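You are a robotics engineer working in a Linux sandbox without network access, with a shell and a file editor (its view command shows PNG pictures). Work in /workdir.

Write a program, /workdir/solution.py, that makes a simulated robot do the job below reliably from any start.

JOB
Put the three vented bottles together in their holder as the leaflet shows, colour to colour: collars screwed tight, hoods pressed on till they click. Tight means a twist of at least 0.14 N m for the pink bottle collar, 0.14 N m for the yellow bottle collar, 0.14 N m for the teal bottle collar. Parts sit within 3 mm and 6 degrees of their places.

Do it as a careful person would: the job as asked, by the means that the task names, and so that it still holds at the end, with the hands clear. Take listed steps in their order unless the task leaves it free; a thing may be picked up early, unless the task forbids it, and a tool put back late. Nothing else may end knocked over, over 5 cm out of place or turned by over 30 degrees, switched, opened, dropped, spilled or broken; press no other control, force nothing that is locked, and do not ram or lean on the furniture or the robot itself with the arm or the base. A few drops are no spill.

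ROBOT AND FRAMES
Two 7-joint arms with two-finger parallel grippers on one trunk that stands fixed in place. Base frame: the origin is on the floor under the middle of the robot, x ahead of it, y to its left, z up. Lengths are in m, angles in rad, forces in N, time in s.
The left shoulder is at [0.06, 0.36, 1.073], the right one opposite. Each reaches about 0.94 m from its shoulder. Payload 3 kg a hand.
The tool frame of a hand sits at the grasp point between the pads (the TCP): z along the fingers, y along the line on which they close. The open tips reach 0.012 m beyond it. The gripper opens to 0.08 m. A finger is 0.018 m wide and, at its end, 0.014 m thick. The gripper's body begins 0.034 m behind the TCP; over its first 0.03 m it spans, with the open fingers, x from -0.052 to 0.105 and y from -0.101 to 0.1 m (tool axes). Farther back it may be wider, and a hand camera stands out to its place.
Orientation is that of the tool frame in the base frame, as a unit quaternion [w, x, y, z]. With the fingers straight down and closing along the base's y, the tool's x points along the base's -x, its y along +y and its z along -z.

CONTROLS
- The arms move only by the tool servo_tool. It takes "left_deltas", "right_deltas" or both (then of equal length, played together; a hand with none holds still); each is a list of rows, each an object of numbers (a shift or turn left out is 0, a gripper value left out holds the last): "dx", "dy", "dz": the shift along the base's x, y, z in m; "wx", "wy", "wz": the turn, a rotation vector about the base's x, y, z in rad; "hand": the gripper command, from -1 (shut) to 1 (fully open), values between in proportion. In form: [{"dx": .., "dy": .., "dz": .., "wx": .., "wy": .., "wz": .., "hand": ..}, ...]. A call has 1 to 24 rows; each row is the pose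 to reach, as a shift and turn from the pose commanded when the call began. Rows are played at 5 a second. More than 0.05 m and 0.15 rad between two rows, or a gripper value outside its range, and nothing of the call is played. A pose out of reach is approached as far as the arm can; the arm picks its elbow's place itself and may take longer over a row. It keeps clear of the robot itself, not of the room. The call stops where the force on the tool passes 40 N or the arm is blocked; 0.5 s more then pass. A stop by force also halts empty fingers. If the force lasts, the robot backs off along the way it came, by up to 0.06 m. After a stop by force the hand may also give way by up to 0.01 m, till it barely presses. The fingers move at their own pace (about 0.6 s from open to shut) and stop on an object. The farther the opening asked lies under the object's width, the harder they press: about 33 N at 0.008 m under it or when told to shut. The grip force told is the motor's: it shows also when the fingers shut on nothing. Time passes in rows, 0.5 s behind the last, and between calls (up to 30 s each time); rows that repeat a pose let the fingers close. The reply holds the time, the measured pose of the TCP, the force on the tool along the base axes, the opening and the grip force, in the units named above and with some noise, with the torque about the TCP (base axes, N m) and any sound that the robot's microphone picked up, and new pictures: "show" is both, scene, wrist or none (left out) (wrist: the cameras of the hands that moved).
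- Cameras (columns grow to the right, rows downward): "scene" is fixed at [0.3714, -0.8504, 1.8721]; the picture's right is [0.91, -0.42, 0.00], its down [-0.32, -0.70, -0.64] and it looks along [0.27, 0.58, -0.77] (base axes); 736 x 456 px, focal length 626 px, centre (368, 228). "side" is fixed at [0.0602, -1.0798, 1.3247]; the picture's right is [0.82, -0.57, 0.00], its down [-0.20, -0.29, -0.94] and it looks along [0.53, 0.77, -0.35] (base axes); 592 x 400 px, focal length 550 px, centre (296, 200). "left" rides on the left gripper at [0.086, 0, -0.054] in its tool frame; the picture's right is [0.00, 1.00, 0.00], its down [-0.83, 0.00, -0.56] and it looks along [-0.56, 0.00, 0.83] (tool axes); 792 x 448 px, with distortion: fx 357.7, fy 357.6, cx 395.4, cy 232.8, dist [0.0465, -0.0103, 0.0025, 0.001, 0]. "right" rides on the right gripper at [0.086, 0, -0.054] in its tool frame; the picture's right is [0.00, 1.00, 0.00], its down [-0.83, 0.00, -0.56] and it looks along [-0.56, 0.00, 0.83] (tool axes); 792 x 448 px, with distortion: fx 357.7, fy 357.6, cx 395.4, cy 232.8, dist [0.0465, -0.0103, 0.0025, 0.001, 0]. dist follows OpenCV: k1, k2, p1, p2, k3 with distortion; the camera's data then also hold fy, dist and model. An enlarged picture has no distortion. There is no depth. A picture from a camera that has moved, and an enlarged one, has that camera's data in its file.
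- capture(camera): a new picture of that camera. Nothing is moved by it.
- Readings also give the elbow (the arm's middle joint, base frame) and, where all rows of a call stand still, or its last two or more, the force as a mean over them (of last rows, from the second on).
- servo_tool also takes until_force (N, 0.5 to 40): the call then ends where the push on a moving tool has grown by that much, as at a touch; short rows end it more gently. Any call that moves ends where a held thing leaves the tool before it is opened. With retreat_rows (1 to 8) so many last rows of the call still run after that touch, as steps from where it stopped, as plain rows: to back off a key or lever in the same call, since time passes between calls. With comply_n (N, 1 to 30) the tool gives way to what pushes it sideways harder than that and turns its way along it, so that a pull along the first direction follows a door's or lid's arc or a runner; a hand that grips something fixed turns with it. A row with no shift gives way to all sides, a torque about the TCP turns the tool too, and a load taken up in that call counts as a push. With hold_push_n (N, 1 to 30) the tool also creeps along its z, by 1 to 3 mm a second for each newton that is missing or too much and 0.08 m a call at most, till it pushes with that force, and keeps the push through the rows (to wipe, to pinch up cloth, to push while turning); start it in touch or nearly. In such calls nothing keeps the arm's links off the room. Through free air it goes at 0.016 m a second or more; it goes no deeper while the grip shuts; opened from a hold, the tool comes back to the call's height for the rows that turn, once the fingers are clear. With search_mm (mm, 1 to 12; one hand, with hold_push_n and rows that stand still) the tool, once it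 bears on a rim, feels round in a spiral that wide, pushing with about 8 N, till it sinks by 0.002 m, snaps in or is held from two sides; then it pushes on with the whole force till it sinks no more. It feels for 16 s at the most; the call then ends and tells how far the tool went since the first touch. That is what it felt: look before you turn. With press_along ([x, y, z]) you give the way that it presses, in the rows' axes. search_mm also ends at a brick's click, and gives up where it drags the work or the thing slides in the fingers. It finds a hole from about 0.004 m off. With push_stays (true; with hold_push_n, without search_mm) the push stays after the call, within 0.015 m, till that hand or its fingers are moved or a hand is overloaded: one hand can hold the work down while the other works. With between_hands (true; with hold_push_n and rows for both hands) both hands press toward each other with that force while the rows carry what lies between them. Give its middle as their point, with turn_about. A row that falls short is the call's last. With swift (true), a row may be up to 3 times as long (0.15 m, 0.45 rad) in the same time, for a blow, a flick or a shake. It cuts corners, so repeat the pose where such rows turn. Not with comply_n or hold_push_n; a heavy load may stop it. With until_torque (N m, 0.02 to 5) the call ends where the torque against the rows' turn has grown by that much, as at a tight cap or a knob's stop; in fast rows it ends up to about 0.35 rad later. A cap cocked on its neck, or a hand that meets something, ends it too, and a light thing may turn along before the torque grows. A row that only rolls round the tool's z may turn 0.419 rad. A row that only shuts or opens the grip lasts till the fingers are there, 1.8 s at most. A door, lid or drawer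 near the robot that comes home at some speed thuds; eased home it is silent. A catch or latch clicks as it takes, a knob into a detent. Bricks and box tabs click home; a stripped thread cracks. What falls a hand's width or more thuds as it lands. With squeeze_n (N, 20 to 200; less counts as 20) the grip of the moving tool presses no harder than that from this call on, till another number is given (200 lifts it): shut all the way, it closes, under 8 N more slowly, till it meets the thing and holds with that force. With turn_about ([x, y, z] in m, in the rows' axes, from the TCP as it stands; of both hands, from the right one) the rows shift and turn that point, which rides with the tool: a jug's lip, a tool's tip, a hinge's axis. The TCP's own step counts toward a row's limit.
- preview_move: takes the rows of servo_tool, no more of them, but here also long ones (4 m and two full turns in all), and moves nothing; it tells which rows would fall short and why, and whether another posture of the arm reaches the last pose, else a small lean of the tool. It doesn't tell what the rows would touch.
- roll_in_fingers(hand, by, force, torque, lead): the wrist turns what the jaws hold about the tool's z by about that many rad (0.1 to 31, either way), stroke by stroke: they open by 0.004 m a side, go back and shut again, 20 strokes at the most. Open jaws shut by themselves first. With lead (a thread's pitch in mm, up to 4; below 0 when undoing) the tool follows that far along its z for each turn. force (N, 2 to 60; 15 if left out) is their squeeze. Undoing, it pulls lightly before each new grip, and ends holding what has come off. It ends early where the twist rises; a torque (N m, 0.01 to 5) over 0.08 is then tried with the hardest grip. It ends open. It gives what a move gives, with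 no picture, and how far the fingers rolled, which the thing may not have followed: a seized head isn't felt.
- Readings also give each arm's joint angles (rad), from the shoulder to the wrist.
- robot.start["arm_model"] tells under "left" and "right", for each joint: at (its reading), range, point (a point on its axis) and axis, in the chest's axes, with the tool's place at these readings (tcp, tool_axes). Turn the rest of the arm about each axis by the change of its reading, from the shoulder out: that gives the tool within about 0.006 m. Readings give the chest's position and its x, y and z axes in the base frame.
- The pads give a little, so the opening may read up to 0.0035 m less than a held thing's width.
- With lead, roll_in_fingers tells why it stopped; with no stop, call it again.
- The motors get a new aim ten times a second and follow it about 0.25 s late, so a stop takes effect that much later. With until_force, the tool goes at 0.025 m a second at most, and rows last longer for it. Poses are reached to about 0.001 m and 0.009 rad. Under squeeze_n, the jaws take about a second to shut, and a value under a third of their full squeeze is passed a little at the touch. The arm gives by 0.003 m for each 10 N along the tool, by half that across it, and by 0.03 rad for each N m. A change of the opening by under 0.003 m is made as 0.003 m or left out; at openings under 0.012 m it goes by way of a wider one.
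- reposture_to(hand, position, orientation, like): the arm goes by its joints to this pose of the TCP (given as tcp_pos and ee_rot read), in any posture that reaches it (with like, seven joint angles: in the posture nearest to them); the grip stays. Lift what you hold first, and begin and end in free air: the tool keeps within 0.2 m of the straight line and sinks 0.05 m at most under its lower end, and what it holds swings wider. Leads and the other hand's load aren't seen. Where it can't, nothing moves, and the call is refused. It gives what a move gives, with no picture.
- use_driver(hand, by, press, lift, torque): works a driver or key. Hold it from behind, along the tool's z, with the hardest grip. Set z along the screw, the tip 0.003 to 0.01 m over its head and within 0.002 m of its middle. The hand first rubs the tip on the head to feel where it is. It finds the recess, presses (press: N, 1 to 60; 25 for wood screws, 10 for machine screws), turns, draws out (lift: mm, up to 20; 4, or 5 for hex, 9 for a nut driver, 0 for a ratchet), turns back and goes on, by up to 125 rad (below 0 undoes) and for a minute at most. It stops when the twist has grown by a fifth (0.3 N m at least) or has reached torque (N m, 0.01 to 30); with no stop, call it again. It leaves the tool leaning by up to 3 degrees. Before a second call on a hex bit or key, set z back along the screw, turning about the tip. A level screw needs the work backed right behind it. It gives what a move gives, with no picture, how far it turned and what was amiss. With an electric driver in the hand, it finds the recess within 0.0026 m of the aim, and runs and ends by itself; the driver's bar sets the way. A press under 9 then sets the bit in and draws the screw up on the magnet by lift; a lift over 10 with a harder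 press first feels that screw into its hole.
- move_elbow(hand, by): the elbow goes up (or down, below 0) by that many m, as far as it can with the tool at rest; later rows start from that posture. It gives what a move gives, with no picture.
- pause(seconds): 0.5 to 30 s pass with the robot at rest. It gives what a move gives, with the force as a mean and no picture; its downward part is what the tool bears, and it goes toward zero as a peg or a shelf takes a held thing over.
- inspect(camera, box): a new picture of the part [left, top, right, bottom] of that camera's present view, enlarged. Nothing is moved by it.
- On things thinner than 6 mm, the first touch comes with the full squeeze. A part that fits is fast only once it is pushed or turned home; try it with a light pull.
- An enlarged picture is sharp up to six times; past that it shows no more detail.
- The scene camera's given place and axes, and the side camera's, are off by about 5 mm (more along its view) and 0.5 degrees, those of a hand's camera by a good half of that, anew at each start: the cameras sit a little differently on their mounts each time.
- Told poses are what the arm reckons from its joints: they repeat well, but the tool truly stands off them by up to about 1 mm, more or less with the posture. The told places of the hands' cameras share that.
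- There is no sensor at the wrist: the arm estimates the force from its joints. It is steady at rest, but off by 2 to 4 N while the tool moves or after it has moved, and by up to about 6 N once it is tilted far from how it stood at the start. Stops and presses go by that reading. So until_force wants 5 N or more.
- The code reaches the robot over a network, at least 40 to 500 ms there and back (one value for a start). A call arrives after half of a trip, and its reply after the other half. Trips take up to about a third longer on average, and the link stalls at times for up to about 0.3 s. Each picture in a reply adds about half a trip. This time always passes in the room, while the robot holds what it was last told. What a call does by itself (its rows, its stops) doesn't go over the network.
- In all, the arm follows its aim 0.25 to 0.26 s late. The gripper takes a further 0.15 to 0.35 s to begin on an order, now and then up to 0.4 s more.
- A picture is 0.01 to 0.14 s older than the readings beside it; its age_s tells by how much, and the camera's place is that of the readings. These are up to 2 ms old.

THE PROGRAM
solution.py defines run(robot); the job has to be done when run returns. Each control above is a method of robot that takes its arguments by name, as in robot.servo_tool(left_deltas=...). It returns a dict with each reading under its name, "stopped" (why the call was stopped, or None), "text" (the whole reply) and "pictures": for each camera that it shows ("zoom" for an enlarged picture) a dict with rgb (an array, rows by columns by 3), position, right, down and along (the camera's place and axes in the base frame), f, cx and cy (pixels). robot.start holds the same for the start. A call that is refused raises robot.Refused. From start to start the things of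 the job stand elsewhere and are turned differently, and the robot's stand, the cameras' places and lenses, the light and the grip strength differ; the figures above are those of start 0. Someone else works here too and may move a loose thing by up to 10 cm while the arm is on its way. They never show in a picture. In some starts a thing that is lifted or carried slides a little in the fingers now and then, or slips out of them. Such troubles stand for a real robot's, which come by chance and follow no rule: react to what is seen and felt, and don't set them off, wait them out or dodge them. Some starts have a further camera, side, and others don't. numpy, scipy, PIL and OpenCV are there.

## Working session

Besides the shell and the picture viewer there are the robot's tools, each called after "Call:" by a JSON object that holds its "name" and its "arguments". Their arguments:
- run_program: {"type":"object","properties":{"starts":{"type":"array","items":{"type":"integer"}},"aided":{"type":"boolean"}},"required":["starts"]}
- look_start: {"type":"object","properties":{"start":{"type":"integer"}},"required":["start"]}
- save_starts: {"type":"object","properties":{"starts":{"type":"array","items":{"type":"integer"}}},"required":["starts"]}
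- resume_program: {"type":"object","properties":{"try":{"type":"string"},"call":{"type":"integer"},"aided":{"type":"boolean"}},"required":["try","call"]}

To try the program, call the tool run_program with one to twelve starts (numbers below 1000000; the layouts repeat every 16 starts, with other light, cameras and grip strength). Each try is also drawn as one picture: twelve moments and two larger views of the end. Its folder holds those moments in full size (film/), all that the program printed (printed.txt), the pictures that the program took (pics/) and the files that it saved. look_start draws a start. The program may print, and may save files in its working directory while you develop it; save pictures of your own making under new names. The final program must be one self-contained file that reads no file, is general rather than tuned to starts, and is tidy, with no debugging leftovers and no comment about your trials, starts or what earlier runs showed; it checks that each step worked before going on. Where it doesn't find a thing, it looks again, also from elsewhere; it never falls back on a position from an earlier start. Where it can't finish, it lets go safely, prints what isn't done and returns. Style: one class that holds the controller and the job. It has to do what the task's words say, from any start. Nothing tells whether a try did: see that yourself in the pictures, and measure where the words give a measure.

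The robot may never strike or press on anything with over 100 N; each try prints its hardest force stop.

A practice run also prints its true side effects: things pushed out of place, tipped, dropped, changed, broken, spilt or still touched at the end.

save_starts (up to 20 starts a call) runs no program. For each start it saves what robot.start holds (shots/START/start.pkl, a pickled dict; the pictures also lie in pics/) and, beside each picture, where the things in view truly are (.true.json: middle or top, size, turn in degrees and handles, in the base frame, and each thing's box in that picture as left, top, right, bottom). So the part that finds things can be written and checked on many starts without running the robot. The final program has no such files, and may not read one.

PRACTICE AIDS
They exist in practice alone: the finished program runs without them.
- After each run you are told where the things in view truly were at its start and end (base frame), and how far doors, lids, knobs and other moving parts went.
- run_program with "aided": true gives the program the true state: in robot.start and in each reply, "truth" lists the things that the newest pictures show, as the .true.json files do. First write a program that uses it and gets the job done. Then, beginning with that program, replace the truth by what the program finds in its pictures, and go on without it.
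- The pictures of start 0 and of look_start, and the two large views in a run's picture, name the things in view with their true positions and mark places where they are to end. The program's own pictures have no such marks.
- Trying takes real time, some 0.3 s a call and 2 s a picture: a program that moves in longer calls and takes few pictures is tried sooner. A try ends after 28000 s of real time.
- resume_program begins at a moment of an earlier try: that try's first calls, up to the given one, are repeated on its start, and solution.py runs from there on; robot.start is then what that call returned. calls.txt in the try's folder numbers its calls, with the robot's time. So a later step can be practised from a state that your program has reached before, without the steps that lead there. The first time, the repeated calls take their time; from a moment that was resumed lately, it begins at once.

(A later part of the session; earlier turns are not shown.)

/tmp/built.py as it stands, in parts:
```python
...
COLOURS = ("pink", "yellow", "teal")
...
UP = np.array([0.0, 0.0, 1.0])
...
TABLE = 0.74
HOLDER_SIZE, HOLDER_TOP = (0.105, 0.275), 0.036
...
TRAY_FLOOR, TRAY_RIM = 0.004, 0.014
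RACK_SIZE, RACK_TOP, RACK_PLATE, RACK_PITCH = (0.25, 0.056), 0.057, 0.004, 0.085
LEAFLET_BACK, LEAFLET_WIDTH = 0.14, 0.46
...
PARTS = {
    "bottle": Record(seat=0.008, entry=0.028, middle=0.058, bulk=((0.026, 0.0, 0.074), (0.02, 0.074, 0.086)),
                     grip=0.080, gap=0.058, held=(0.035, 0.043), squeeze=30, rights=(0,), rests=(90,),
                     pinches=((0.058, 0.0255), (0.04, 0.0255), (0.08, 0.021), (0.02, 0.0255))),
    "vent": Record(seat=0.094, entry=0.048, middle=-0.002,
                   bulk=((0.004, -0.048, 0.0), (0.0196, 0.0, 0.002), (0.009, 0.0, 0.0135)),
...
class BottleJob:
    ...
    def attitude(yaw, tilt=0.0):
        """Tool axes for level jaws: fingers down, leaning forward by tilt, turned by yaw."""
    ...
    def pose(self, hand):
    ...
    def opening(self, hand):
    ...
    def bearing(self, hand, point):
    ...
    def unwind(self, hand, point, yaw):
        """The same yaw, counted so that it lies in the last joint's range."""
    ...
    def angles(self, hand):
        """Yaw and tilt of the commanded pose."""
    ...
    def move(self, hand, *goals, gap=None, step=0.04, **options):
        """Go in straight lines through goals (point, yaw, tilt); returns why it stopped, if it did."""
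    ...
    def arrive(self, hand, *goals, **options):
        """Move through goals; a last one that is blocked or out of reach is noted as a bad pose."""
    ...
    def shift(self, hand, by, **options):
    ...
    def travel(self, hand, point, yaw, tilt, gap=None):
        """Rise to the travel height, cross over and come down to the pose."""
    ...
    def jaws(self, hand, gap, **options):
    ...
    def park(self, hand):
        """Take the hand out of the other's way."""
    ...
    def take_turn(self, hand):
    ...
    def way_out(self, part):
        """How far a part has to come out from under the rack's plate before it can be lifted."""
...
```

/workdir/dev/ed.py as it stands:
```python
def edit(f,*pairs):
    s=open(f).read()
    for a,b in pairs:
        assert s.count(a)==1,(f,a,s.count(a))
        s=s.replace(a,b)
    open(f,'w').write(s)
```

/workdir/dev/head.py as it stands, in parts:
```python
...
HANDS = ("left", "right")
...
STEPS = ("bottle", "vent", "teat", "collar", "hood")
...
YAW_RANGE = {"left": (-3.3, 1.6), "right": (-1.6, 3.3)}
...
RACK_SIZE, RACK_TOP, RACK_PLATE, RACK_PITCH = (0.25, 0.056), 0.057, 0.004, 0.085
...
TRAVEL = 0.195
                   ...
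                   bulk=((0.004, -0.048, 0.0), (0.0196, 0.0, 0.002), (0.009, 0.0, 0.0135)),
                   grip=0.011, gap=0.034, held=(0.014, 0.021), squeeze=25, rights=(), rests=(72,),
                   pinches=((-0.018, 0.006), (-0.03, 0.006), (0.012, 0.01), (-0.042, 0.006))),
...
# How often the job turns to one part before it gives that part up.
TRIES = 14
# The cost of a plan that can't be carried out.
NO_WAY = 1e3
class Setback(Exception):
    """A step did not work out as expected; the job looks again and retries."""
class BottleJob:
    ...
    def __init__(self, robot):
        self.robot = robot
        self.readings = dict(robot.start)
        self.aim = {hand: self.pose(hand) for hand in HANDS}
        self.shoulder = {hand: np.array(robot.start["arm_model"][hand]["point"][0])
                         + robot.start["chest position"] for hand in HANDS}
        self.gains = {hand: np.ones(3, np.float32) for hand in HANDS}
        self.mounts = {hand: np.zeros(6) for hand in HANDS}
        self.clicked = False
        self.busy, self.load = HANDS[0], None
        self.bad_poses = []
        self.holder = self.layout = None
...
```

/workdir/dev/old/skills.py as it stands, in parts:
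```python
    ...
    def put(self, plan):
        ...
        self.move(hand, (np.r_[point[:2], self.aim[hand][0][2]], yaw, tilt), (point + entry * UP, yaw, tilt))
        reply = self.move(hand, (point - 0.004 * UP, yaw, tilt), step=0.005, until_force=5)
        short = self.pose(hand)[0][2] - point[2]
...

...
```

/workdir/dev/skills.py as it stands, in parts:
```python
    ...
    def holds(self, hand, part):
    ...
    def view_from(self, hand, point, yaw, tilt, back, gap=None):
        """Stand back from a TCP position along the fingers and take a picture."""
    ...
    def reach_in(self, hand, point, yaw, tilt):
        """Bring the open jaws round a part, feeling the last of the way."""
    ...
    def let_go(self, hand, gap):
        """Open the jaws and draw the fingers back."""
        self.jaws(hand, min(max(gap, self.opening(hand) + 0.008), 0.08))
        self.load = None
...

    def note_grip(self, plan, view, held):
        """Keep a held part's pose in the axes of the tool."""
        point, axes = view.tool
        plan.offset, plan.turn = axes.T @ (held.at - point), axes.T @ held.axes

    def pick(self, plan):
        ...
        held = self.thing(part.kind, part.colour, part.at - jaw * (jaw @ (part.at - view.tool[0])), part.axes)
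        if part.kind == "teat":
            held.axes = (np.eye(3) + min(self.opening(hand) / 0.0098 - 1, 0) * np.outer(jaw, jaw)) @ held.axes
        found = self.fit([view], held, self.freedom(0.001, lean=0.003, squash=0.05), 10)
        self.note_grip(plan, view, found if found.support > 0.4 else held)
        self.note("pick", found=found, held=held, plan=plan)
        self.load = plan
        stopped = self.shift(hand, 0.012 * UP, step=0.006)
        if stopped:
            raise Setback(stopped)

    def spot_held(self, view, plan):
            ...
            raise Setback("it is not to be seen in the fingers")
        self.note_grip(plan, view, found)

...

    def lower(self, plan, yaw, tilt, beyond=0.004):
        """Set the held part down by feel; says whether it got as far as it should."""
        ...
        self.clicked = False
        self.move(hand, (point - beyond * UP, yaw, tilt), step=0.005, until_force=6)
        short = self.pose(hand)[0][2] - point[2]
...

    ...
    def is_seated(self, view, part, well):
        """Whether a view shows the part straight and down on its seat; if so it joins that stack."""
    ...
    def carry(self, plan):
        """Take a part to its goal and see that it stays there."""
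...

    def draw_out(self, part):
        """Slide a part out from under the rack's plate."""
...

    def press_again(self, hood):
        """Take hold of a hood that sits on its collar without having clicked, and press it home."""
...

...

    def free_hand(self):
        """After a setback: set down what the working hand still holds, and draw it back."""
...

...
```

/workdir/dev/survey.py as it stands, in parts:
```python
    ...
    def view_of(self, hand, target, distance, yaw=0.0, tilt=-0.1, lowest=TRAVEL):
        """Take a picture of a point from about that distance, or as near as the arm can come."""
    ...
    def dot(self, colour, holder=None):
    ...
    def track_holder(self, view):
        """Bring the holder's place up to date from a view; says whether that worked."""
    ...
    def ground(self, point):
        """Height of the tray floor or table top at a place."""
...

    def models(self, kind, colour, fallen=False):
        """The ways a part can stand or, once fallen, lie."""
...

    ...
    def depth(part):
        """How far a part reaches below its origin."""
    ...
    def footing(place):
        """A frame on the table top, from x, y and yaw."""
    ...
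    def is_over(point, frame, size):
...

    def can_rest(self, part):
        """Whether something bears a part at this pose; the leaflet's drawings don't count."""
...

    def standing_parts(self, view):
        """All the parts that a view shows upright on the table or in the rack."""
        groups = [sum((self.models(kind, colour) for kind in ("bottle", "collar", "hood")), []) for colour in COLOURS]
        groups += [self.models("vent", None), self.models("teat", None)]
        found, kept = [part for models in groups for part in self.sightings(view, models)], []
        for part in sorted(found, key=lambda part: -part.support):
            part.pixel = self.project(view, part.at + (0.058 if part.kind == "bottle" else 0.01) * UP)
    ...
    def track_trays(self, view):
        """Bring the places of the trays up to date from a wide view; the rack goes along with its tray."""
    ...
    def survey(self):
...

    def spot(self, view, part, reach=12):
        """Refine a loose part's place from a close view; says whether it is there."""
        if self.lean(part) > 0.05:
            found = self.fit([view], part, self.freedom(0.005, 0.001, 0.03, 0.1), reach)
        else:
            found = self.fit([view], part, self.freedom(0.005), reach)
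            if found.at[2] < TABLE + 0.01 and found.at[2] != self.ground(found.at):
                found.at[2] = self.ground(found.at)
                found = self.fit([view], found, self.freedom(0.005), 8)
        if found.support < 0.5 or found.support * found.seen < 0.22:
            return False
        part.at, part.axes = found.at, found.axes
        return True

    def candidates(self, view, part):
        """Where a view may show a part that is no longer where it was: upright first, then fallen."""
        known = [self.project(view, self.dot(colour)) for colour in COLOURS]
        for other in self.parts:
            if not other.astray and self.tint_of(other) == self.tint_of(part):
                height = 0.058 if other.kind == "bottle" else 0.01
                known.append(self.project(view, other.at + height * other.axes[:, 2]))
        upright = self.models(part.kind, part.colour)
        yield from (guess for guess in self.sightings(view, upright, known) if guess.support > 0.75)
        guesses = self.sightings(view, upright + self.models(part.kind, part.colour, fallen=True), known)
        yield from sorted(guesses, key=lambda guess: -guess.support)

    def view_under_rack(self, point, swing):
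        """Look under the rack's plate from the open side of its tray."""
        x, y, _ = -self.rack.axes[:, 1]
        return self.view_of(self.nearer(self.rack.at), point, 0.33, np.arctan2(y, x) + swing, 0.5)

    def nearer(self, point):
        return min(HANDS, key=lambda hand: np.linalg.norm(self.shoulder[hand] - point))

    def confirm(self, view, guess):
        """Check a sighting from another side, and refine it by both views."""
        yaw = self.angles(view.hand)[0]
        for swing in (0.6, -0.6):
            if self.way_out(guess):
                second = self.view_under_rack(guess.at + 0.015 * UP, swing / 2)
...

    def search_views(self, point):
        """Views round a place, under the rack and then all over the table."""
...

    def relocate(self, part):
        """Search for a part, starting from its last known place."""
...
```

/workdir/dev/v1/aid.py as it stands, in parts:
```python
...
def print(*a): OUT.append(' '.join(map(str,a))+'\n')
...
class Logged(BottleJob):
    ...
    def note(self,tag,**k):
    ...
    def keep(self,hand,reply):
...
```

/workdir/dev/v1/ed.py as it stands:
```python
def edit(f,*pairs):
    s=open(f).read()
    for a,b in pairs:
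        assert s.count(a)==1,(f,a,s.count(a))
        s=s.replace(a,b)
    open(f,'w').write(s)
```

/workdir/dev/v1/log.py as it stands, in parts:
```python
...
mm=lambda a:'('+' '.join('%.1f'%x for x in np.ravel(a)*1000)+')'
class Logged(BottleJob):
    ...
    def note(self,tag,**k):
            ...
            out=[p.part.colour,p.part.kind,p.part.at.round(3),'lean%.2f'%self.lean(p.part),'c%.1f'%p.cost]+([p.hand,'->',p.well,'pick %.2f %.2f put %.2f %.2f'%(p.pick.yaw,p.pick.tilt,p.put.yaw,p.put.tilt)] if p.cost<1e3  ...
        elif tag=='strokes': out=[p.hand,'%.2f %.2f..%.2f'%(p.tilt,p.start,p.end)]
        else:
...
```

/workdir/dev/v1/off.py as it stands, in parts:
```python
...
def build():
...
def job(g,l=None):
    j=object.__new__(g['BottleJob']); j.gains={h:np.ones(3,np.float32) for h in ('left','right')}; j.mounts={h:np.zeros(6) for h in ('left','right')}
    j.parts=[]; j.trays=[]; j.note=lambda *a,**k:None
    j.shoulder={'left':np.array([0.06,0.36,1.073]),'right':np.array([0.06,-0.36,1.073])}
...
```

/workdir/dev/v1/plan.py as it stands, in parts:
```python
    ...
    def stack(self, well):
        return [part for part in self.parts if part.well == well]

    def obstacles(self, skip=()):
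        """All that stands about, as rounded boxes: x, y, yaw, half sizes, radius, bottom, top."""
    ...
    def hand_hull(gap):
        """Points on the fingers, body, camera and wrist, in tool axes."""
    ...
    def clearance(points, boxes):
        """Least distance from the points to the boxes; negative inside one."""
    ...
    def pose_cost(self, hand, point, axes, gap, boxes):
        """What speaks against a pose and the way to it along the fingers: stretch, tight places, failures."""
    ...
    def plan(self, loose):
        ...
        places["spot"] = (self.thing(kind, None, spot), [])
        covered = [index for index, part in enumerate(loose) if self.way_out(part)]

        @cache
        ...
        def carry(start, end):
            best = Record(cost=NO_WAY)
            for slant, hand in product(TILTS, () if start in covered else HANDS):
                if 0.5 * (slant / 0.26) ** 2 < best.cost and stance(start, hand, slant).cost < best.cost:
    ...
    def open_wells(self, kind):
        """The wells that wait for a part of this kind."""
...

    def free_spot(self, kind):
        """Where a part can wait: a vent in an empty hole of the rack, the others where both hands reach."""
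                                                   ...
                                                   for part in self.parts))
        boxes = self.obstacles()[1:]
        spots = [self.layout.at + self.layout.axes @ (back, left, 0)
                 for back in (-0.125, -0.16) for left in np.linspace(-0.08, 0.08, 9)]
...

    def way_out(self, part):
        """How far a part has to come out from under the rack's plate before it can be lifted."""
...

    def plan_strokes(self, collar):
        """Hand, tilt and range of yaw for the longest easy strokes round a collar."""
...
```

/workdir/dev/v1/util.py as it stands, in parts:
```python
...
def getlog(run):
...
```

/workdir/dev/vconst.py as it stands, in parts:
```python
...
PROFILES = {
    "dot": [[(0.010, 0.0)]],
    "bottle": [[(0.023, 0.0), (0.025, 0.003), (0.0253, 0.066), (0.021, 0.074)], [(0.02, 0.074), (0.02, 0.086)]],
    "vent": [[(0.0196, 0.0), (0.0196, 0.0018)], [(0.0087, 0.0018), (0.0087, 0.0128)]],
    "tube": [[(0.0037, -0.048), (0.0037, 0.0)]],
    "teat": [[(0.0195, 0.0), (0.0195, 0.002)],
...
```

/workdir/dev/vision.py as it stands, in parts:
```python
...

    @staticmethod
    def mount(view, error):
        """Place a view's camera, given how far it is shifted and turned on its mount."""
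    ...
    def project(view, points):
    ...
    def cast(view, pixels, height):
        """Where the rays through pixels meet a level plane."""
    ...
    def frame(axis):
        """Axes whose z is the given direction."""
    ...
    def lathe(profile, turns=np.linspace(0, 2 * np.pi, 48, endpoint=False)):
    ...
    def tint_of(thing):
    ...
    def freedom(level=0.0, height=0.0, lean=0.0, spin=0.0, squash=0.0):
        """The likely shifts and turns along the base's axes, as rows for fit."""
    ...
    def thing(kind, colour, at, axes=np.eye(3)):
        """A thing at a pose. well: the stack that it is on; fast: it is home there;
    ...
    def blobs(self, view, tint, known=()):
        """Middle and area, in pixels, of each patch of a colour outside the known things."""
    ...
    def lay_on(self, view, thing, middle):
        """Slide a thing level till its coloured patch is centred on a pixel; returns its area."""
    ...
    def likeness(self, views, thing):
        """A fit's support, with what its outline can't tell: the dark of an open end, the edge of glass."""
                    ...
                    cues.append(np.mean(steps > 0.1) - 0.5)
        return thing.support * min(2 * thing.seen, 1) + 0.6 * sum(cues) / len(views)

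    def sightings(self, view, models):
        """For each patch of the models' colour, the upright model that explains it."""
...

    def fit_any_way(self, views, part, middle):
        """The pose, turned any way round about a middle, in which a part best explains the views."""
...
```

View /tmp/s.png

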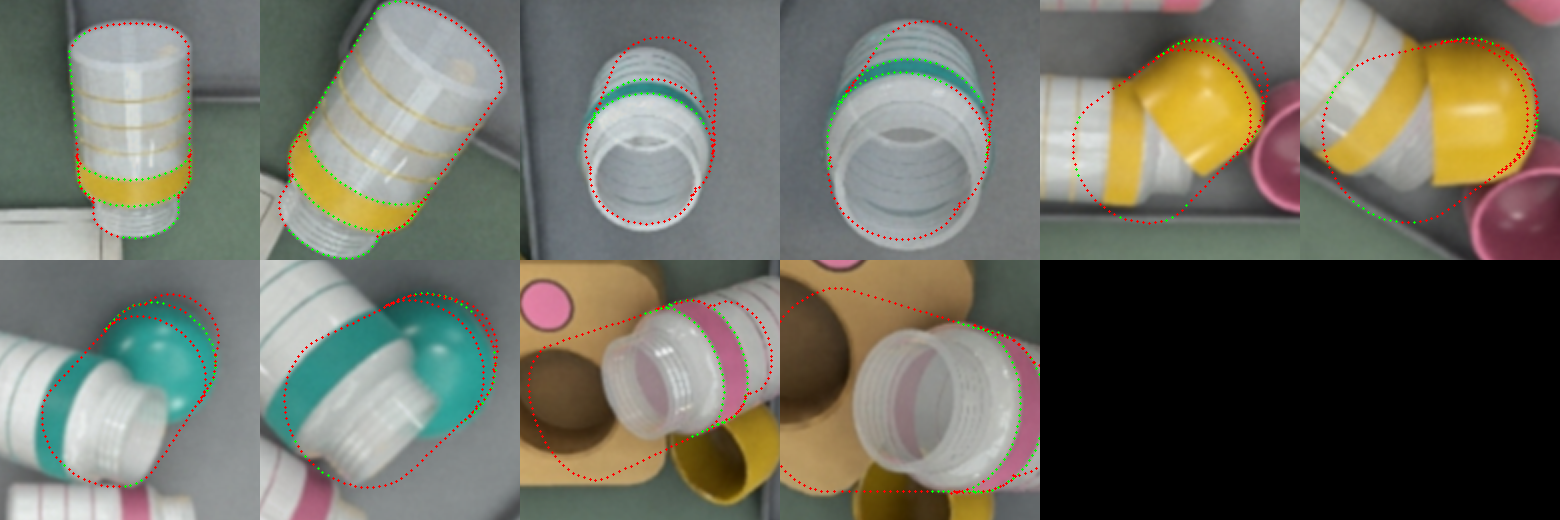

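```bash
cd /workdir/dev; python3 - <<'E'
from ed import edit
s=open('vision.py').read()
a=s.index('    def fit_any_way(')
s=s[:a]+'''    def fit_any_way(self, views, part, patch):
        """The pose, turned any way round, in which a part with its coloured patch there best explains the views."""
        middle, toward = PARTS[part.kind].middle, np.mean([view.origin for view in views], axis=0) - patch

        def fit(centre, axis, reach):
            model = self.thing(part.kind, part.colour, centre - middle * axis, self.frame(axis))
            model.bare = True
            found = self.fit(views, model, self.freedom(0.008, 0.008, 0.2, 0.2), reach)
            found.likeness = self.likeness(views, found) - (found.at[2] - self.depth(found) < TABLE - 0.008)
            return found

        fits = []
        for lean in np.linspace(0, np.pi, 7):
            for heading in np.linspace(0, 2 * np.pi, max(round(10 * np.sin(lean)), 1), endpoint=False):
                axis = np.array([np.cos(heading) * np.sin(lean), np.sin(heading) * np.sin(lean), np.cos(lean)])
                outward = toward - axis * (axis @ toward)
                fits.append(fit(patch - 0.018 * (part.kind == "bottle") * outward / np.linalg.norm(outward), axis, 14))
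        best = sorted(fits, key=lambda found: -found.likeness)[:4]
        return max((fit(found.at + middle * found.axes[:, 2], way * found.axes[:, 2], 8)
                    for found in best for way in (1, -1)), key=lambda found: found.likeness)
'''
open('vision.py','w').write(s)

s=open('survey.py').read()
a=s.index('    def models('); b=s.index('    @staticmethod\n    def depth(')
s=s[:a]+'''    def standing(self, kind, colour):
        """A part upright at the height of its place on the trays."""
        return self.thing(kind, colour, (TABLE + (RACK_TOP if kind == "vent" else TRAY_FLOOR)) * UP)

'''+s[b:]
a=s.index('    def can_rest('); b=s.index('    def standing_parts(')
s=s[:a]+'''    def in_workspace(self, point):
        """Whether a part can be at this place; the leaflet's drawings don't count."""
        back, left, _ = (point - self.layout.at) @ self.layout.axes
        return back < LEAFLET_BACK or abs(left) > LEAFLET_WIDTH / 2 + 0.6 * back

'''+s[b:]
s=s.replace('''        groups = [sum((self.models(kind, colour) for kind in ("bottle", "collar", "hood")), []) for colour in COLOURS]
        groups += [self.models("vent", None), self.models("teat", None)]
        found, kept = [part for models in groups for part in self.sightings(view, models)], []
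''','''        groups = [[self.standing(kind, colour) for kind in ("bottle", "collar", "hood")] for colour in COLOURS]
        groups += [[self.standing("vent", None)], [self.standing("teat", None)]]
        found, kept = [part for models in groups for part in self.sightings(view, models)
                       if not self.is_over(part.at, self.footing(self.holder), HOLDER_SIZE)], []
''')
a=s.index('    def spot(self'); b=s.index('    def view_under_rack(')
s=s[:a]+'''    def spot(self, view, part, reach=12):
        """Refine a loose part's place from a close view; says whether it is there."""
        if part.bare:
            found = self.fit([view], part, self.freedom(0.005, 0.0005, 0.01, 0.1), reach)
        else:
            found = self.settle([view], part, reach)
        if found.support < 0.5 or found.support * found.seen < 0.22:
            return False
        part.at, part.axes = found.at, found.axes
        return True

    def settle(self, views, part, reach):
        """Fit an upright part, at the height of the floor that it turns out to stand on."""
        found = self.fit(views, part, self.freedom(0.008), reach)
        if found.at[2] < TABLE + 0.01 and found.at[2] != self.ground(found.at):
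            found.at[2] = self.ground(found.at)
            found = self.fit(views, found, self.freedom(0.005), 8)
        return found

    def strangers(self, view, part):
        """The patches of a part's colour that no thing of known place explains."""
        known = [self.thing("dot", colour, self.dot(colour)) for colour in COLOURS]
        known += [other for other in self.parts if not other.astray]
        return self.blobs(view, self.tint_of(part), known)

    def candidates(self, view, part):
        """The pixels at which a view may show a part that is astray, likeliest first, and how it would stand there."""
        rated = []
        for middle, area in self.strangers(view, part):
            upright = self.standing(part.kind, part.colour)
            share = area / max(self.lay_on(view, upright, middle), 1)
            if 0.12 < share < 5 and np.linalg.norm(upright.at - view.origin) < 0.6 and self.in_workspace(upright.at):
                fallen = self.fit_any_way([view], part, self.cast(view, middle[None], TABLE + 0.03)[0])
                rating = max(self.likeness([view], self.settle([view], upright, 12)), fallen.likeness)
                if rating > 0.45:
                    rated.append((rating, middle, upright))
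        return [option[1:] for option in sorted(rated, key=lambda option: -option[0])]

'''+s[b:]
a=s.index('    def confirm('); b=s.index('    def search_views(')
s=s[:a]+'''    def identify(self, view, pixel, upright):
        """Look at a patch from other sides till a pose of the part explains two views."""
        aim, yaw = self.cast(view, pixel[None], TABLE + 0.03)[0], self.angles(view.hand)[0]
        ray = np.concatenate([self.cast(view, pixel[None], TABLE + height) for height in np.arange(0.008, 0.14, 0.002)])
        for swing in (1.0, -1.0) if yaw < 0.3 else (-1.0, -2.0):
            if self.way_out(upright):
                second = self.view_under_rack(aim, 0.3 * swing)
            else:
                second = self.view_of(self.nearer(aim), aim, 0.24, np.clip(yaw, -0.5, 0.8) + swing, 0.1)
            views, pixels = [view, second], [middle for middle, _ in self.strangers(second, upright)]
            if not pixels:
                continue
            gaps = np.linalg.norm(self.project(second, ray)[:, None] - pixels, axis=2).min(axis=1)
            fallen, found = self.fit_any_way(views, upright, ray[gaps.argmin()]), self.settle(views, upright, 14)
            if found.support < 0.6 or self.likeness(views, found) < fallen.likeness - 0.12:
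                found = fallen
            self.note("guess", found=found, goal=upright.at, at=found.at, like=self.likeness(views, found))
            if found.support > 0.6 and self.likeness(views, found) > 0.6 and self.in_workspace(found.at):
                return found
        return None

'''+s[b:]
a=s.index('    def relocate(')
s=s[:a]+'''    def recheck(self, view):
        """After a fall: follow the loose parts that a view shows, and doubt those that are gone."""
        for part in self.parts:
            if part.astray or part.well and (part.kind not in ("vent", "teat") or part is not self.top(part.well)):
                continue
            if self.fit([view], part, self.freedom(1e-4), 4).seen > 0.9:
                found = Record(**vars(part))
                if not self.spot(view, found, 16) or found.at[2] > TABLE + 0.07 and np.linalg.norm(found.at - part.at) > 0.004:
                    part.astray, part.well, part.fast = True, None, False
                    self.note("doubt", kind=part.kind, colour=part.colour)
                elif np.linalg.norm(found.at - part.at) > 0.004:
                    part.at, part.axes = found.at, found.axes

    def relocate(self, part):
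        """Search for a part, starting from its last known place."""
        for view in self.search_views(part.at):
            self.track_holder(view)
            self.track_trays(view)
            if self.fell:
                self.fell = False
                self.recheck(view)
            for pixel, upright in self.candidates(view, part)[:3]:
                found = self.identify(view, pixel, upright)
                if found:
                    part.at, part.axes, part.bare, part.astray = found.at, found.axes, found.bare, False
                    return True
        return False
'''
open('survey.py','w').write(s)
E
python3 t_any.py | grep -E "BAD|bottle|^[0-9.]+$"
```

```text
0/361 bottle 90 ->90 [ 1. -1. -1.] s0.87 sc1.46 | 1v 90 s0.85 
0/383 bottle 90 ->88 [ 2. -0. -2.] s0.91 sc1.51 | 1v 88 s0.93 
0/407 bottle 0 ->2 [ 2.  0. -8.] s0.69 sc1.22 | 1v 177 s0.77 BAD
1/303 vent 138 ->149 [-2.  8.  5.] s0.52 sc0.52 | 1v 137 s0.69 BAD
1/385 bottle 90 ->88 [-0.  2. -2.] s0.97 sc1.57 | 1v 93 s0.94 
1/407 bottle 90 ->88 [-1. 30. -2.] s0.49 sc0.84 | 1v 135 s0.42 BAD
1/430 bottle 57 ->104 [ -1.  31. -15.] s0.22 sc0.37 | 1v 168 s0.18 BAD
2/306 teat 0 ->175 [  1.   0. -32.] s0.87 sc0.87 | 1v 151 s1.00 BAD
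2/345 vent 137 ->79 [-1. -0.  4.] s0.41 sc0.28 | 1v 118 s0.80 BAD
3/391 vent 137 ->120 [-2. -6.  9.] s0.91 sc0.24 | 1v 124 s1.00 BAD
3/468 vent 137 ->64 [-11.  -3.   9.] s0.28 sc0.19 | 1v 149 s0.39 BAD
3/504 bottle 43 ->43 [1. 1. 1.] s0.79 sc1.39 | 1v 42 s0.81 
3/535 bottle 90 ->90 [1. 1. 0.] s0.97 sc1.50 | 1v 90 s1.00 
58.93665432929993
```

```bash
cd /workdir/dev; python3 - <<'E'
from ed import edit
edit('head.py',('TRIES = 14','TRIES = 24'),('        self.clicked = False\n','        self.clicked = self.fell = False\n'))
edit('vision.py',('thing.support * min(2 * thing.seen, 1)','thing.support * np.sqrt(thing.seen)'))
s=open('survey.py').read()
a=s.index('    @staticmethod\n    def depth('); b=s.index('    @staticmethod\n    def lean(')
s=s[:a]+'''    def body(self, part):
        """Points all over a part."""
        pieces = PROFILES[part.kind] + (PROFILES["tube"] if part.kind == "vent" else [])
        return part.at + self.lathe(sum(pieces, [])) @ part.axes.T

'''+s[b:]
open('survey.py','w').write(s)
edit('vision.py',('(found.at[2] - self.depth(found) < TABLE - 0.008)','(self.body(found)[:, 2].min() < TABLE - 0.008)'))
edit('survey.py',('if self.way_out(upright):','if self.ways_out(upright):'))

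s=open('plan.py').read()
a=s.index('    def way_out('); b=s.index('    def plan_strokes(')
s=s[:a]+'''    def ways_out(self, part):
        """The shifts that free a part from under the rack's plate: into the tray, or out over its rim."""
        x, y, z = ((self.body(part) - self.rack.at) @ self.rack.axes).T
        edge, across = RACK_SIZE[1] / 2, self.rack.axes[:, 1]
        if z.max() > RACK_TOP + 0.004 or not ((np.abs(x) < RACK_SIZE[0] / 2) & (np.abs(y) < edge + 0.003)).any():
            return []
        return [(edge + 0.007 - y.min()) * across + 0.002 * UP, -(edge + 0.007 + y.max()) * across + 0.012 * UP]

    def grasps(self, part):
        """The ways to pinch a part as it lies, the simplest first; slant is the tilt that would make it upright."""
        axis, body, options = part.axes[:, 2], self.body(part), []
        for hand in HANDS:
            low, high = self.bearing(hand, part.at) + np.array(YAW_RANGE[hand])
            yaws = np.arange(low, high, 0.2)
            if np.hypot(*axis[:2]) > 0.2:
                yaws = [self.unwind(hand, part.at, np.arctan2(axis[1], axis[0]) + turn) for turn in (0, np.pi)]
            for yaw, tilt in product([yaw for yaw in yaws if low <= yaw <= high], np.radians(range(-60, 46, 5))):
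                axes = self.attitude(yaw, tilt)
                slant, rear = np.arctan2(-axis @ axes[:, 0], -axis @ axes[:, 2]), (body @ axes[:, 2]).min()
                for (rank, (height, radius)), depth in product(enumerate(PARTS[part.kind].pinches), (0.004, 0.007, 0.01)):
                    point = part.at + height * axis - depth * axes[:, 2]
                    if point @ axes[:, 2] - rear < 0.031:
                        options.append(Record(
                            part=part, hand=hand, point=point, yaw=yaw, tilt=tilt, slant=slant, height=height, depth=depth,
                            gap=2 * radius + 0.012, cost=0.5 * abs(tilt) + 0.15 * abs(yaw) + 0.3 * rank + (150 * depth) ** 2))
        return sorted(options, key=lambda grasp: grasp.cost)

    def plan_draw(self, part):
        """How to pinch a part under the rack's plate and slide it out, all the way or part of it."""
        boxes, ways, best = self.obstacles([part]), self.ways_out(part), Record(cost=np.inf)
        for grasp in self.grasps(part):
            if grasp.cost > best.cost:
                break
            axes = self.attitude(grasp.yaw, grasp.tilt)
            start = grasp.cost + self.pose_cost(grasp.hand, grasp.point, axes, grasp.gap, boxes)
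            for way, share in product(ways, (1.0, 0.6)):
                cost = start + 2 * (1 - share) + 40 * np.linalg.norm(way)
                for step in (share, share / 2):
                    if cost < best.cost:
                        cost += self.pose_cost(grasp.hand, grasp.point + step * way, axes, grasp.gap, boxes) / 2
                if cost < best.cost:
                    best = Record(**{**vars(grasp), "cost": cost, "way": share * way})
        if best.cost == np.inf:
            raise Setback("no hand reaches it under the rack")
        return best

    def plan_release(self, grasp, spot, boxes, limit):
        """How to let go of a pinched part at a spot: so that it settles upright, or at least lies better."""
        hand, kind, shape, best = grasp.hand, grasp.part.kind, PARTS[grasp.part.kind], Record(cost=limit)
        for degrees in shape.rights + shape.rests:
            lean, lying = np.copysign(np.radians(degrees), grasp.slant), degrees in shape.rests
            tilt, axis = grasp.slant - lean, np.array([np.sin(lean), 0.0, np.cos(lean)])
            axes, body = self.attitude(0.0, tilt), self.body(self.thing(kind, None, np.zeros(3), self.frame(axis)))
            reach = grasp.height * axis - grasp.depth * axes[:, 2] - (body[:, 0].mean(), 0, body[:, 2].min())
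            drop = max(0.005 - (self.hand_hull(grasp.gap) @ axes[2]).min() - reach[2], 0.0)
            if (not -1.5 < tilt < 1.0 or drop > (0.002 if kind == "bottle" else 0.006 if lying else 0.025)
                    or abs(lean) > self.lean(grasp.part) + 0.4):
                continue
            for turn in np.arange(*YAW_RANGE[hand], 0.2):
                yaw, outward = self.bearing(hand, spot) + turn, np.cos(turn) * np.sign(tilt)
                cost = (2 * abs(lean) + 80 * drop + 0.1 * abs(yaw) + tilt ** 2 * (1.3 - outward)
                        + lying * (8 + np.cos(turn) * np.sign(lean)))
                if cost < best.cost and (abs(tilt) < 1.05 or outward > 0.6):
                    point = spot + reach[0] * np.array([np.cos(yaw), np.sin(yaw), 0.0]) + (reach[2] + drop) * UP
                    cost += self.pose_cost(hand, point, self.attitude(yaw, tilt), grasp.gap, boxes)
                    if cost < best.cost:
                        best = Record(cost=cost, point=point, yaw=yaw, tilt=tilt, spot=spot, degrees=degrees)
        return best

    def plan_righting(self, part):
        """How to bring a fallen or hemmed-in part to the free spot; if no hand gets at it, a neighbour goes first."""
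        loose = [other for other in self.parts if other is part or not (
            other.well or other.astray or other.kind == "vent" or self.ways_out(other))]
        for mover in sorted(loose, key=lambda other: np.linalg.norm(other.at - part.at)):
            if self.clearance(self.body(part), self.bulk(mover)) > 0.035:
                continue
            boxes, spot, best = self.obstacles([mover]), self.free_spot(skip=[mover]), Record(cost=NO_WAY)
            for grasp in self.grasps(mover):
                if grasp.cost > best.cost:
                    break
                cost = grasp.cost + self.pose_cost(grasp.hand, grasp.point, self.attitude(grasp.yaw, grasp.tilt),
                                                   grasp.gap, boxes)
                if cost < best.cost:
                    release = self.plan_release(grasp, spot, boxes, best.cost - cost)
                    if hasattr(release, "point"):
                        best = Record(**{**vars(grasp), "cost": cost + release.cost, "release": release})
            if best.cost < NO_WAY:
                return best
        raise Setback("no hand gets at it")

'''+s[b:]
a=s.index('        for part in self.parts:\n            if part.astray or any'); b=s.index('    @staticmethod\n    @cache')
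s=s[:a]+'''        return np.concatenate([boxes] + [self.bulk(part) for part in self.parts
                                         if not part.astray and not any(part is other for other in skip)])

    def bulk(self, part):
        """The rounded boxes that a part takes up."""
        boxes, aslant = [], np.hypot(*part.axes[:2, 2])
        for radius, bottom, top in PARTS[part.kind].bulk:
            ends = part.at + np.outer((bottom, top), part.axes[:, 2])
            x, y, _ = ends[1] - ends[0]
            boxes.append((*ends.mean(axis=0)[:2], np.arctan2(y, x), np.hypot(x, y) / 2, 0, radius,
                          ends[:, 2].min() - radius * aslant, ends[:, 2].max() + radius * aslant))
        return np.array(boxes)

'''+s[b:]
open('plan.py','w').write(s)
edit('plan.py',
('''        return [part for part in self.parts if part.well == well]
''','''        return sorted((part for part in self.parts if part.well == well), key=lambda part: STEPS.index(part.kind))
'''),
('''        covered = [index for index, part in enumerate(loose) if self.way_out(part)]
''','''        awkward = [index for index, part in enumerate(loose)
                   if self.ways_out(part) or self.lean(part) > (1.6 if kind == "vent" else 0.7)]
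'''),('if start in covered else','if start in awkward else'),
('def free_spot(self, kind):','def free_spot(self, kind=None, skip=()):'),
('        boxes = self.obstacles()[1:]\n','        boxes = self.obstacles(skip)\n'))
edit('survey.py',('part is not self.top(part.well)','part is not self.stack(part.well)[-1]'))

s=open('skills.py').read()
a=s.index('    def draw_out('); b=s.index('    def press_again(')
s=s[:a]+'''    def pinch(self, grasp):
        """Take a part as it lies, closing the jaws no farther than it needs."""
        hand, part, yaw, tilt, point = grasp.hand, grasp.part, grasp.yaw, grasp.tilt, grasp.point
        self.take_turn(hand)
        part.astray, planned = True, part.at + grasp.height * part.axes[:, 2]
        view = self.view_from(hand, point, yaw, tilt, 0.075, grasp.gap)
        if not self.ways_out(part):
            there = self.spot(view, part)
            point = point + part.at + grasp.height * part.axes[:, 2] - planned
            if not there or np.linalg.norm(point - grasp.point) > 0.008:
                raise Setback("it is not where it was")
        self.reach_in(hand, point, yaw, tilt)
        for gap in np.arange(grasp.gap - 0.008, max(grasp.gap - 0.04, 0.002), -0.003):
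            self.jaws(hand, gap, squeeze_n=20)
            if self.readings[hand + "_grasp_force"] > 8:
                self.note("pinch")
                self.note_grip(grasp, part)
                return
        raise Setback("the jaws missed it")

    def draw_out(self, part):
        """Slide a part out from under the rack's plate."""
        grasp = self.plan_draw(part)
        self.note("draw", grasp=grasp)
        hand, yaw, tilt = grasp.hand, grasp.yaw, grasp.tilt
        self.pinch(grasp)
        start = self.aim[hand][0]
        self.move(hand, (start + grasp.way * (0.1, 0.1, 1), yaw, tilt), (start + grasp.way, yaw, tilt),
                  step=0.005, until_force=10)
        part.at = part.at + (self.pose(hand)[0] - start) * (1, 1, 0)
        self.note("pinch")
        if self.pose(hand)[0][2] > start[2] + 0.004:
            self.shift(hand, -grasp.way[2] * UP, step=0.005, until_force=6)
        self.let_go(hand, grasp.gap)

    def set_right(self, grasp):
        """Bring a part to the free spot, turned as near upright as one grip allows."""
        hand, end = grasp.hand, grasp.release
        self.note("right", grasp=grasp)
        self.pinch(grasp)
        self.lift(grasp)
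        self.travel(hand, end.point + 0.06 * UP, end.yaw, end.tilt)
        self.arrive(hand, (end.point + 0.015 * UP, end.yaw, end.tilt), step=0.02)
        self.move(hand, (end.point - 0.001 * UP, end.yaw, end.tilt), step=0.005, until_force=7)
        self.note("pinch")
        grasp.part.at = end.spot
        self.let_go(hand, grasp.gap)

'''+s[b:]
a=s.index('    def free_hand(')
s=s[:a]+'''    def set_down(self, load):
        """Lower what a hand still holds onto the free spot, or a vent into its rack."""
        hand, part = load.hand, load.part
        tilt = np.clip(np.arctan2(-load.turn[0, 2], -load.turn[2, 2]), -0.7, 0.45)
        axes = self.attitude(0.0, tilt)
        held = self.thing(part.kind, part.colour, axes @ load.offset, axes @ load.turn)
        if part.kind == "vent" and self.lean(held) < 0.15 and self.holds(hand, part):
            point = self.free_spot("vent") - held.at
        else:
            point = self.free_spot() - np.r_[held.at[:2], self.body(held)[:, 2].min()]
        self.travel(hand, point + (PARTS[part.kind].entry + 0.012) * UP, 0.0, tilt)
        self.move(hand, (point - 0.012 * UP, 0.0, tilt), step=0.005, until_force=6)

    def free_hand(self):
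        """After a setback: set down what the working hand still holds, and draw it back."""
        hand, load = self.load.hand if self.load else self.busy, self.load
        if load:
            self.fell = True
            with suppress(Setback):
                self.jaws(hand, None)
                if self.opening(hand) > 0.003 and self.readings[hand + "_grasp_force"] > 3:
                    self.take_turn(hand)
                    self.set_down(load)
            load.part.at = self.aim[hand][0].copy()
        if load or self.aim[hand][0][2] < TABLE + TRAVEL - 0.02:
            self.let_go(hand, 0.0)

    def find_again(self, part):
        """Find a part whose place is in doubt: on a stack near by, or anywhere else."""
        for well, yaw in product(self.open_wells(part.kind), (0.0, 0.5)):
            seat = self.seat(part.kind, well)
            if part.colour in (None, well) and np.linalg.norm((part.at - seat)[:2]) < 0.045:
                if self.is_seated(self.view_of(self.nearer(seat), seat, 0.17, yaw * np.sign(seat[1]), 0.1), part, well):
                    return
        if not self.relocate(part):
            part.tries += TRIES // 3

    def waiting(self):
        """The parts to turn to next: those that are astray, else those of the first step that isn't through."""
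        parts = [part for part in self.parts if not part.fast and part.tries < TRIES]
        groups = [[part for part in parts if part.astray]]
        for kind in STEPS:
            wells = self.open_wells(kind)
            groups.append([part for part in parts if part.kind == kind
                           and (part.well or any(part.colour in (None, well) for well in wells))])
        return next(filter(None, groups), [])

    def advance(self, parts):
        """Do the next thing for one of the waiting parts."""
        part = min(parts, key=lambda part: (not part.well, part.tries))
        plan = None if part.astray or part.well else self.plan(parts)
        part = plan.part if plan else part
        part.tries += 1
        if part.astray:
            self.find_again(part)
        elif part.well:
            (self.screw if part.kind == "collar" else self.press_again)(part)
        elif plan.cost < NO_WAY:
            self.note("plan", plan=plan)
            self.carry(plan)
        else:
            self.note("plan", plan=plan)
            try:
                self.draw_out(part) if self.ways_out(part) else self.set_right(self.plan_righting(part))
            except Setback:
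                part.astray = True
                raise

    def run(self):
        try:
            self.survey()
            self.note("survey")
            while parts := self.waiting():
                try:
                    self.advance(parts)
                except Setback as trouble:
                    self.note("SETBACK", why=str(trouble)[:90])
                    self.free_hand()
        except Setback as trouble:
            print("Stopped:", trouble)
        for hand in HANDS:
            with suppress(Setback):
                self.park(hand)
        for well in COLOURS:
            missing = STEPS[sum(part.fast for part in self.stack(well)):]
            print(f"{well} bottle:", "not done: " + ", ".join(missing) if missing else "done")
'''
open('skills.py','w').write(s)
edit('skills.py',
('''    def note_grip(self, plan, view, held):
        """Keep a held part's pose in the axes of the tool."""
        point, axes = view.tool
''','''    def lift(self, load):
        self.load = load
        stopped = self.shift(load.hand, 0.012 * UP, step=0.006)
        if stopped:
            raise Setback(stopped)

    def note_grip(self, plan, held):
        """Keep a held part's pose in the axes of the tool."""
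        point, axes = self.pose(plan.hand)
'''),
('self.note_grip(plan, view, found if','self.note_grip(plan, found if'),('self.note_grip(plan, view, found)','self.note_grip(plan, found)'),
('''        self.load = plan
        stopped = self.shift(hand, 0.012 * UP, step=0.006)
        if stopped:
            raise Setback(stopped)
''','''        self.lift(plan)
'''),
('def lower(self, plan, yaw, tilt, beyond=0.004):','def lower(self, plan, yaw, tilt):'),('point - beyond * UP','point - 0.004 * UP'),
('''        if part.kind == "teat":
            held.axes''','''        held.bare = part.bare
        if part.kind == "teat":
            held.axes'''),
('max(gap, self.opening(hand) + 0.008)','max(gap, self.opening(hand) + 0.012)'))
edit('log.py',('''        elif tag=='strokes':''','''        elif 'grasp' in k:
            q=k['grasp']; out=[q.part.colour,q.part.kind,q.hand,'c%.1f yaw%.2f tilt%.2f h%.3f d%.3f'%(q.cost,q.yaw,q.tilt,q.height,q.depth)]+([mm(q.way)] if tag=='draw' else ['-> %d yaw%.2f tilt%.2f z%.3f'%(q.release.degrees,q.release.yaw,q.release.tilt,q.release.point[2])])
        elif tag=='strokes':'''))
edit('off.py',("j.parts=[];","j.parts=[]; j.bad_poses=[]; j.rack=None;"))
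E
./build.sh; cat > t_plan.py <<'E'
from drops import *
g=build(); T=g['TABLE']; UP=g['UP']; rng=np.random.default_rng(1)
for run in ('020_start27','020_start26'):
    l=getlog(run)[18]; j=job(g,l); print(run,j.holder.round(2))
    for p in j.parts: p.astray=False
    teat=[p for p in j.parts if p.kind=='teat'][0]; keep=teat.at.copy()
    for depth in (0.0,0.01,0.018,0.024,0.028,0.032):
        teat.at=j.rack.at+j.rack.axes@(0.04,0.028-depth,0.004); t0=time.time()
        try: q=j.plan_draw(teat); print(' draw',depth,'c%.1f yaw%.2f tilt%.0f h%.3f d%.3f'%(q.cost,q.yaw,np.degrees(q.tilt),q.height,q.depth),(q.way*1e3).round(),'%.1fs'%(time.time()-t0))
        except g['Setback']: print(' draw',depth,'none','%.1fs'%(time.time()-t0))
    teat.at=keep
    for kind,lean in (('bottle',90),('vent',137),('vent',180),('teat',118),('collar',180),('collar',87),('hood',180),('hood',140),('hood',122)):
        p=[p for p in j.parts if p.kind==kind][1]; keep=p.at.copy(),p.axes; out=[]; t0=time.time()
        for h in (0,1.6,3.1,4.7)[:1 if lean==180 else 4]:
            L=np.radians(lean); ax=np.array([np.cos(h)*np.sin(L),np.sin(h)*np.sin(L),np.cos(L)]); p.axes=j.frame(ax)
            p.at=keep[0]+(np.array([0,0.07,0]) if kind=='vent' else 0); p.at=p.at-0.04*ax*(kind=='bottle'); p.at[2]+=j.ground(p.at)-j.body(p)[:,2].min()
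            try: q=j.plan_righting(p); out.append(('' if q.part is p else 'N!')+'c%.0f t%.0f>%d,t%.0f'%(q.cost,np.degrees(q.tilt),q.release.degrees,np.degrees(q.release.tilt)))
            except g['Setback']: out.append('none')
        p.at,p.axes=keep; print(' ',kind,lean,' | '.join(out),'%.1fs'%(time.time()-t0))
E
python3 t_plan.py
```

```text
020_start27 [0.64 0.11 0.  ]Traceback (most recent call last):
  File "/workdir/dev/t_plan.py", line 8, in <module>
    teat.at=j.rack.at+j.rack.axes@(0.04,0.028-depth,0.004); t0=time.time()
            ^^^^^^^^^
AttributeError: 'NoneType' object has no attribute 'at'
```

```bash
cd /workdir/dev; sed -i "s/l=getlog(run)\[18\]/l=[l for l in getlog(run) if 'pick' in l['stack']][0]/" t_plan.py; python3 t_plan.py
```

```text
020_start27 [0.64 0.11 0.  ]
 draw 0.0 c9.7 yaw-1.67 tilt-25 h0.012 d0.007 [ -0. -16.   1.] 9.8s
 draw 0.01 none 9.7s
 draw 0.018 none 10.3s
 draw 0.024 none 10.0s
 draw 0.028 none 9.9s
 draw 0.032 none 9.8s
  bottle 90 c11 t-15>90,t-15 | c5 t25>0,t-65 | c12 t0>90,t0 | c7 t15>0,t-75 0.5s
  vent 137 c17 t-40>72,t25 | c13 t-40>72,t25 | c16 t35>72,t-30 | c17 t-40>72,t25 1.4s
  vent 180 none 5.2s
  teat 118 N!c1 t0>0,t0 | c6 t10>40,t-68 | N!c1 t0>0,t0 | c5 t20>40,t-58 3.1s
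  collar 180 c17 t30>87,t-63 2.8s
  collar 87 c2 t-20>40,t27 | c3 t-20>40,t27 | c2 t10>30,t-47 | c2 t10>30,t-47 1.0s
  hood 180 c13 t-50>122,t8 2.1s
  hood 140 N!c1 t10>0,t10 | c4 t35>38,t-67 | N!c1 t10>0,t10 | c12 t-5>122,t13 1.6s
  hood 122 N!c2 t-15>0,t-15 | c3 t-55>38,t29 | N!c1 t15>0,t15 | c12 t0>122,t0 2.1s
020_start26 [ 0.78 -0.03 -0.  ]
 draw 0.0 c5.1 yaw-1.48 tilt-45 h0.031 d0.004 [  0. -26.   2.] 5.9s
 draw 0.01 none 6.0s
 draw 0.018 none 5.8s
 draw 0.024 none 5.9s
 draw 0.028 none 5.9s
 draw 0.032 none 5.9s
  bottle 90 c13 t-5>90,t-5 | c5 t25>0,t-65 | c12 t-5>90,t-5 | N!c3 t15>0,t15 0.9s
  vent 137 c15 t20>72,t-45 | c13 t30>72,t-35 | c14 t25>72,t-40 | c14 t30>72,t-35 1.1s
  vent 180 none 3.6s
  teat 118 c9 t0>40,t-78 | c6 t10>40,t-68 | c8 t0>40,t-78 | c5 t20>40,t-58 1.7s
  collar 180 c17 t30>87,t-63 2.0s
  collar 87 c3 t-5>40,t-52 | c2 t5>30,t-52 | c2 t5>30,t-52 | c3 t5>30,t-52 0.9s
  hood 180 c13 t-60>122,t-2 1.8s
  hood 140 N!c5 t20>0,t20 | c4 t35>38,t-67 | c6 t-60>38,t42 | c12 t-5>122,t13 1.7s
  hood 122 N!c5 t0>0,t0 | c3 t35>38,t-49 | c4 t-60>38,t24 | c12 t0>122,t0 1.7s
```

```bash
cd /workdir/dev; python3 - <<'E'
from ed import edit
s=open('plan.py').read()
a=s.index('    def grasps('); b=s.index('    def plan_draw(')
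s=s[:a]+'''    def grasps(self, part):
        """The ways to pinch a part as it lies, the simplest first; slant is the tilt that would make it upright."""
        axis, body, options = part.axes[:, 2], self.body(part), []
        heading, aslant, along = np.arctan2(axis[1], axis[0]), np.hypot(*axis[:2]), (body - part.at) @ axis
        places = list(product(enumerate(PARTS[part.kind].pinches), (0.004, 0.007, 0.01)))
        for hand, turn, tilt in product(HANDS, np.radians(range(0, 360, 15)), np.radians(range(-60, 46, 5))):
            yaw, skew = self.unwind(hand, part.at, heading + turn), abs(np.sin(turn)) * aslant
            if not YAW_RANGE[hand][0] < yaw - self.bearing(hand, part.at) < YAW_RANGE[hand][1]:
                continue
            ahead = self.attitude(yaw, tilt)[:, 2]
            slant = (tilt + np.copysign(self.lean(part), np.cos(turn)) + np.pi) % (2 * np.pi) - np.pi
            for (rank, (height, radius)), depth in places:
                point = part.at + height * axis - depth * ahead
                gap = 2 * (radius * np.sqrt(1 - skew ** 2) + skew * max(along.max() - height, height - along.min())) + 0.012
                if gap < 0.08 and point @ ahead - (body @ ahead).min() < 0.031:
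                    cost = 0.5 * abs(tilt) + 0.15 * abs(yaw) + 0.3 * rank + (150 * depth) ** 2 + 12 * skew
                    options.append(Record(part=part, hand=hand, point=point, yaw=yaw, tilt=tilt, slant=slant,
                                          height=height, depth=depth, gap=round(gap, 3), cost=cost))
        return sorted(options, key=lambda grasp: grasp.cost)

'''+s[b:]
open('plan.py','w').write(s)
edit('head.py',('rights=(), rests=(72,),','rights=(), rests=(72, 90, 137),'))
edit('t_plan.py',("    teat=[p","    for p in j.parts: p.astray=p.kind=='vent'\n    teat=[p"),("p.at,p.axes=keep;","p.at,p.axes=keep;"))
E
python3 t_plan.py
```

```text
020_start27 [0.64 0.11 0.  ]
 draw 0.0 c6.3 yaw-1.57 tilt-20 h0.018 d0.004 [ -0. -16.   1.] 5.8s
 draw 0.01 none 5.9s
 draw 0.018 none 5.9s
 draw 0.024 none 5.9s
 draw 0.028 none 5.9s
 draw 0.032 none 6.0s
  bottle 90 c11 t-15>90,t-15 | c5 t25>0,t-65 | c12 t0>90,t0 | c7 t15>0,t-75 0.7s
  vent 137 c14 t20>137,t20 | c12 t-30>90,t17 | c14 t0>137,t0 | c14 t0>137,t0 12.7s
  vent 180 c13 t15>137,t-28 4.8s
  teat 118 c8 t0>40,t-78 | c6 t25>40,t-53 | c8 t0>40,t-78 | c5 t20>40,t-58 6.9s
  collar 180 c16 t30>87,t-63 1.9s
  collar 87 c2 t-20>40,t27 | c3 t-20>40,t27 | c2 t10>30,t-47 | c2 t10>30,t-47 1.4s
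  hood 180 c13 t-50>122,t8 1.6s
  hood 140 c13 t35>38,t-67 | c4 t35>38,t-67 | c12 t35>38,t-67 | c12 t-5>122,t13 3.4s
  hood 122 c14 t35>30,t-57 | c3 t-55>38,t29 | c12 t35>30,t-57 | c12 t0>122,t0 2.7s
020_start26 [ 0.78 -0.03 -0.  ]
 draw 0.0 c7.7 yaw1.57 tilt25 h0.027 d0.010 [  0. -26.   2.] 3.4s
 draw 0.01 none 3.4s
 draw 0.018 none 3.4s
 draw 0.024 none 3.4s
 draw 0.028 none 3.4s
 draw 0.032 none 3.4s
  bottle 90 c13 t-5>90,t-5 | c5 t25>0,t-65 | c12 t-5>90,t-5 | N!c2 t25>0,t25 1.0s
  vent 137 c13 t-20>90,t27 | c11 t30>90,t-17 | c13 t25>90,t-22 | c12 t0>137,t0 10.7s
  vent 180 c13 t30>137,t-13 3.9s
  teat 118 c8 t0>40,t-78 | c6 t25>40,t-53 | c8 t0>40,t-78 | c5 t20>40,t-58 4.3s
  collar 180 c16 t30>87,t-63 1.3s
  collar 87 c3 t-5>40,t-52 | c2 t5>30,t-52 | c2 t5>30,t-52 | c3 t5>30,t-52 1.2s
  hood 180 c13 t30>122,t-28 1.3s
  hood 140 c12 t35>38,t-67 | c4 t35>38,t-67 | c6 t-60>38,t42 | c12 t-5>122,t13 2.5s
  hood 122 c13 t35>30,t-57 | c3 t35>38,t-49 | c4 t-60>38,t24 | c12 t0>122,t0 1.8s
```

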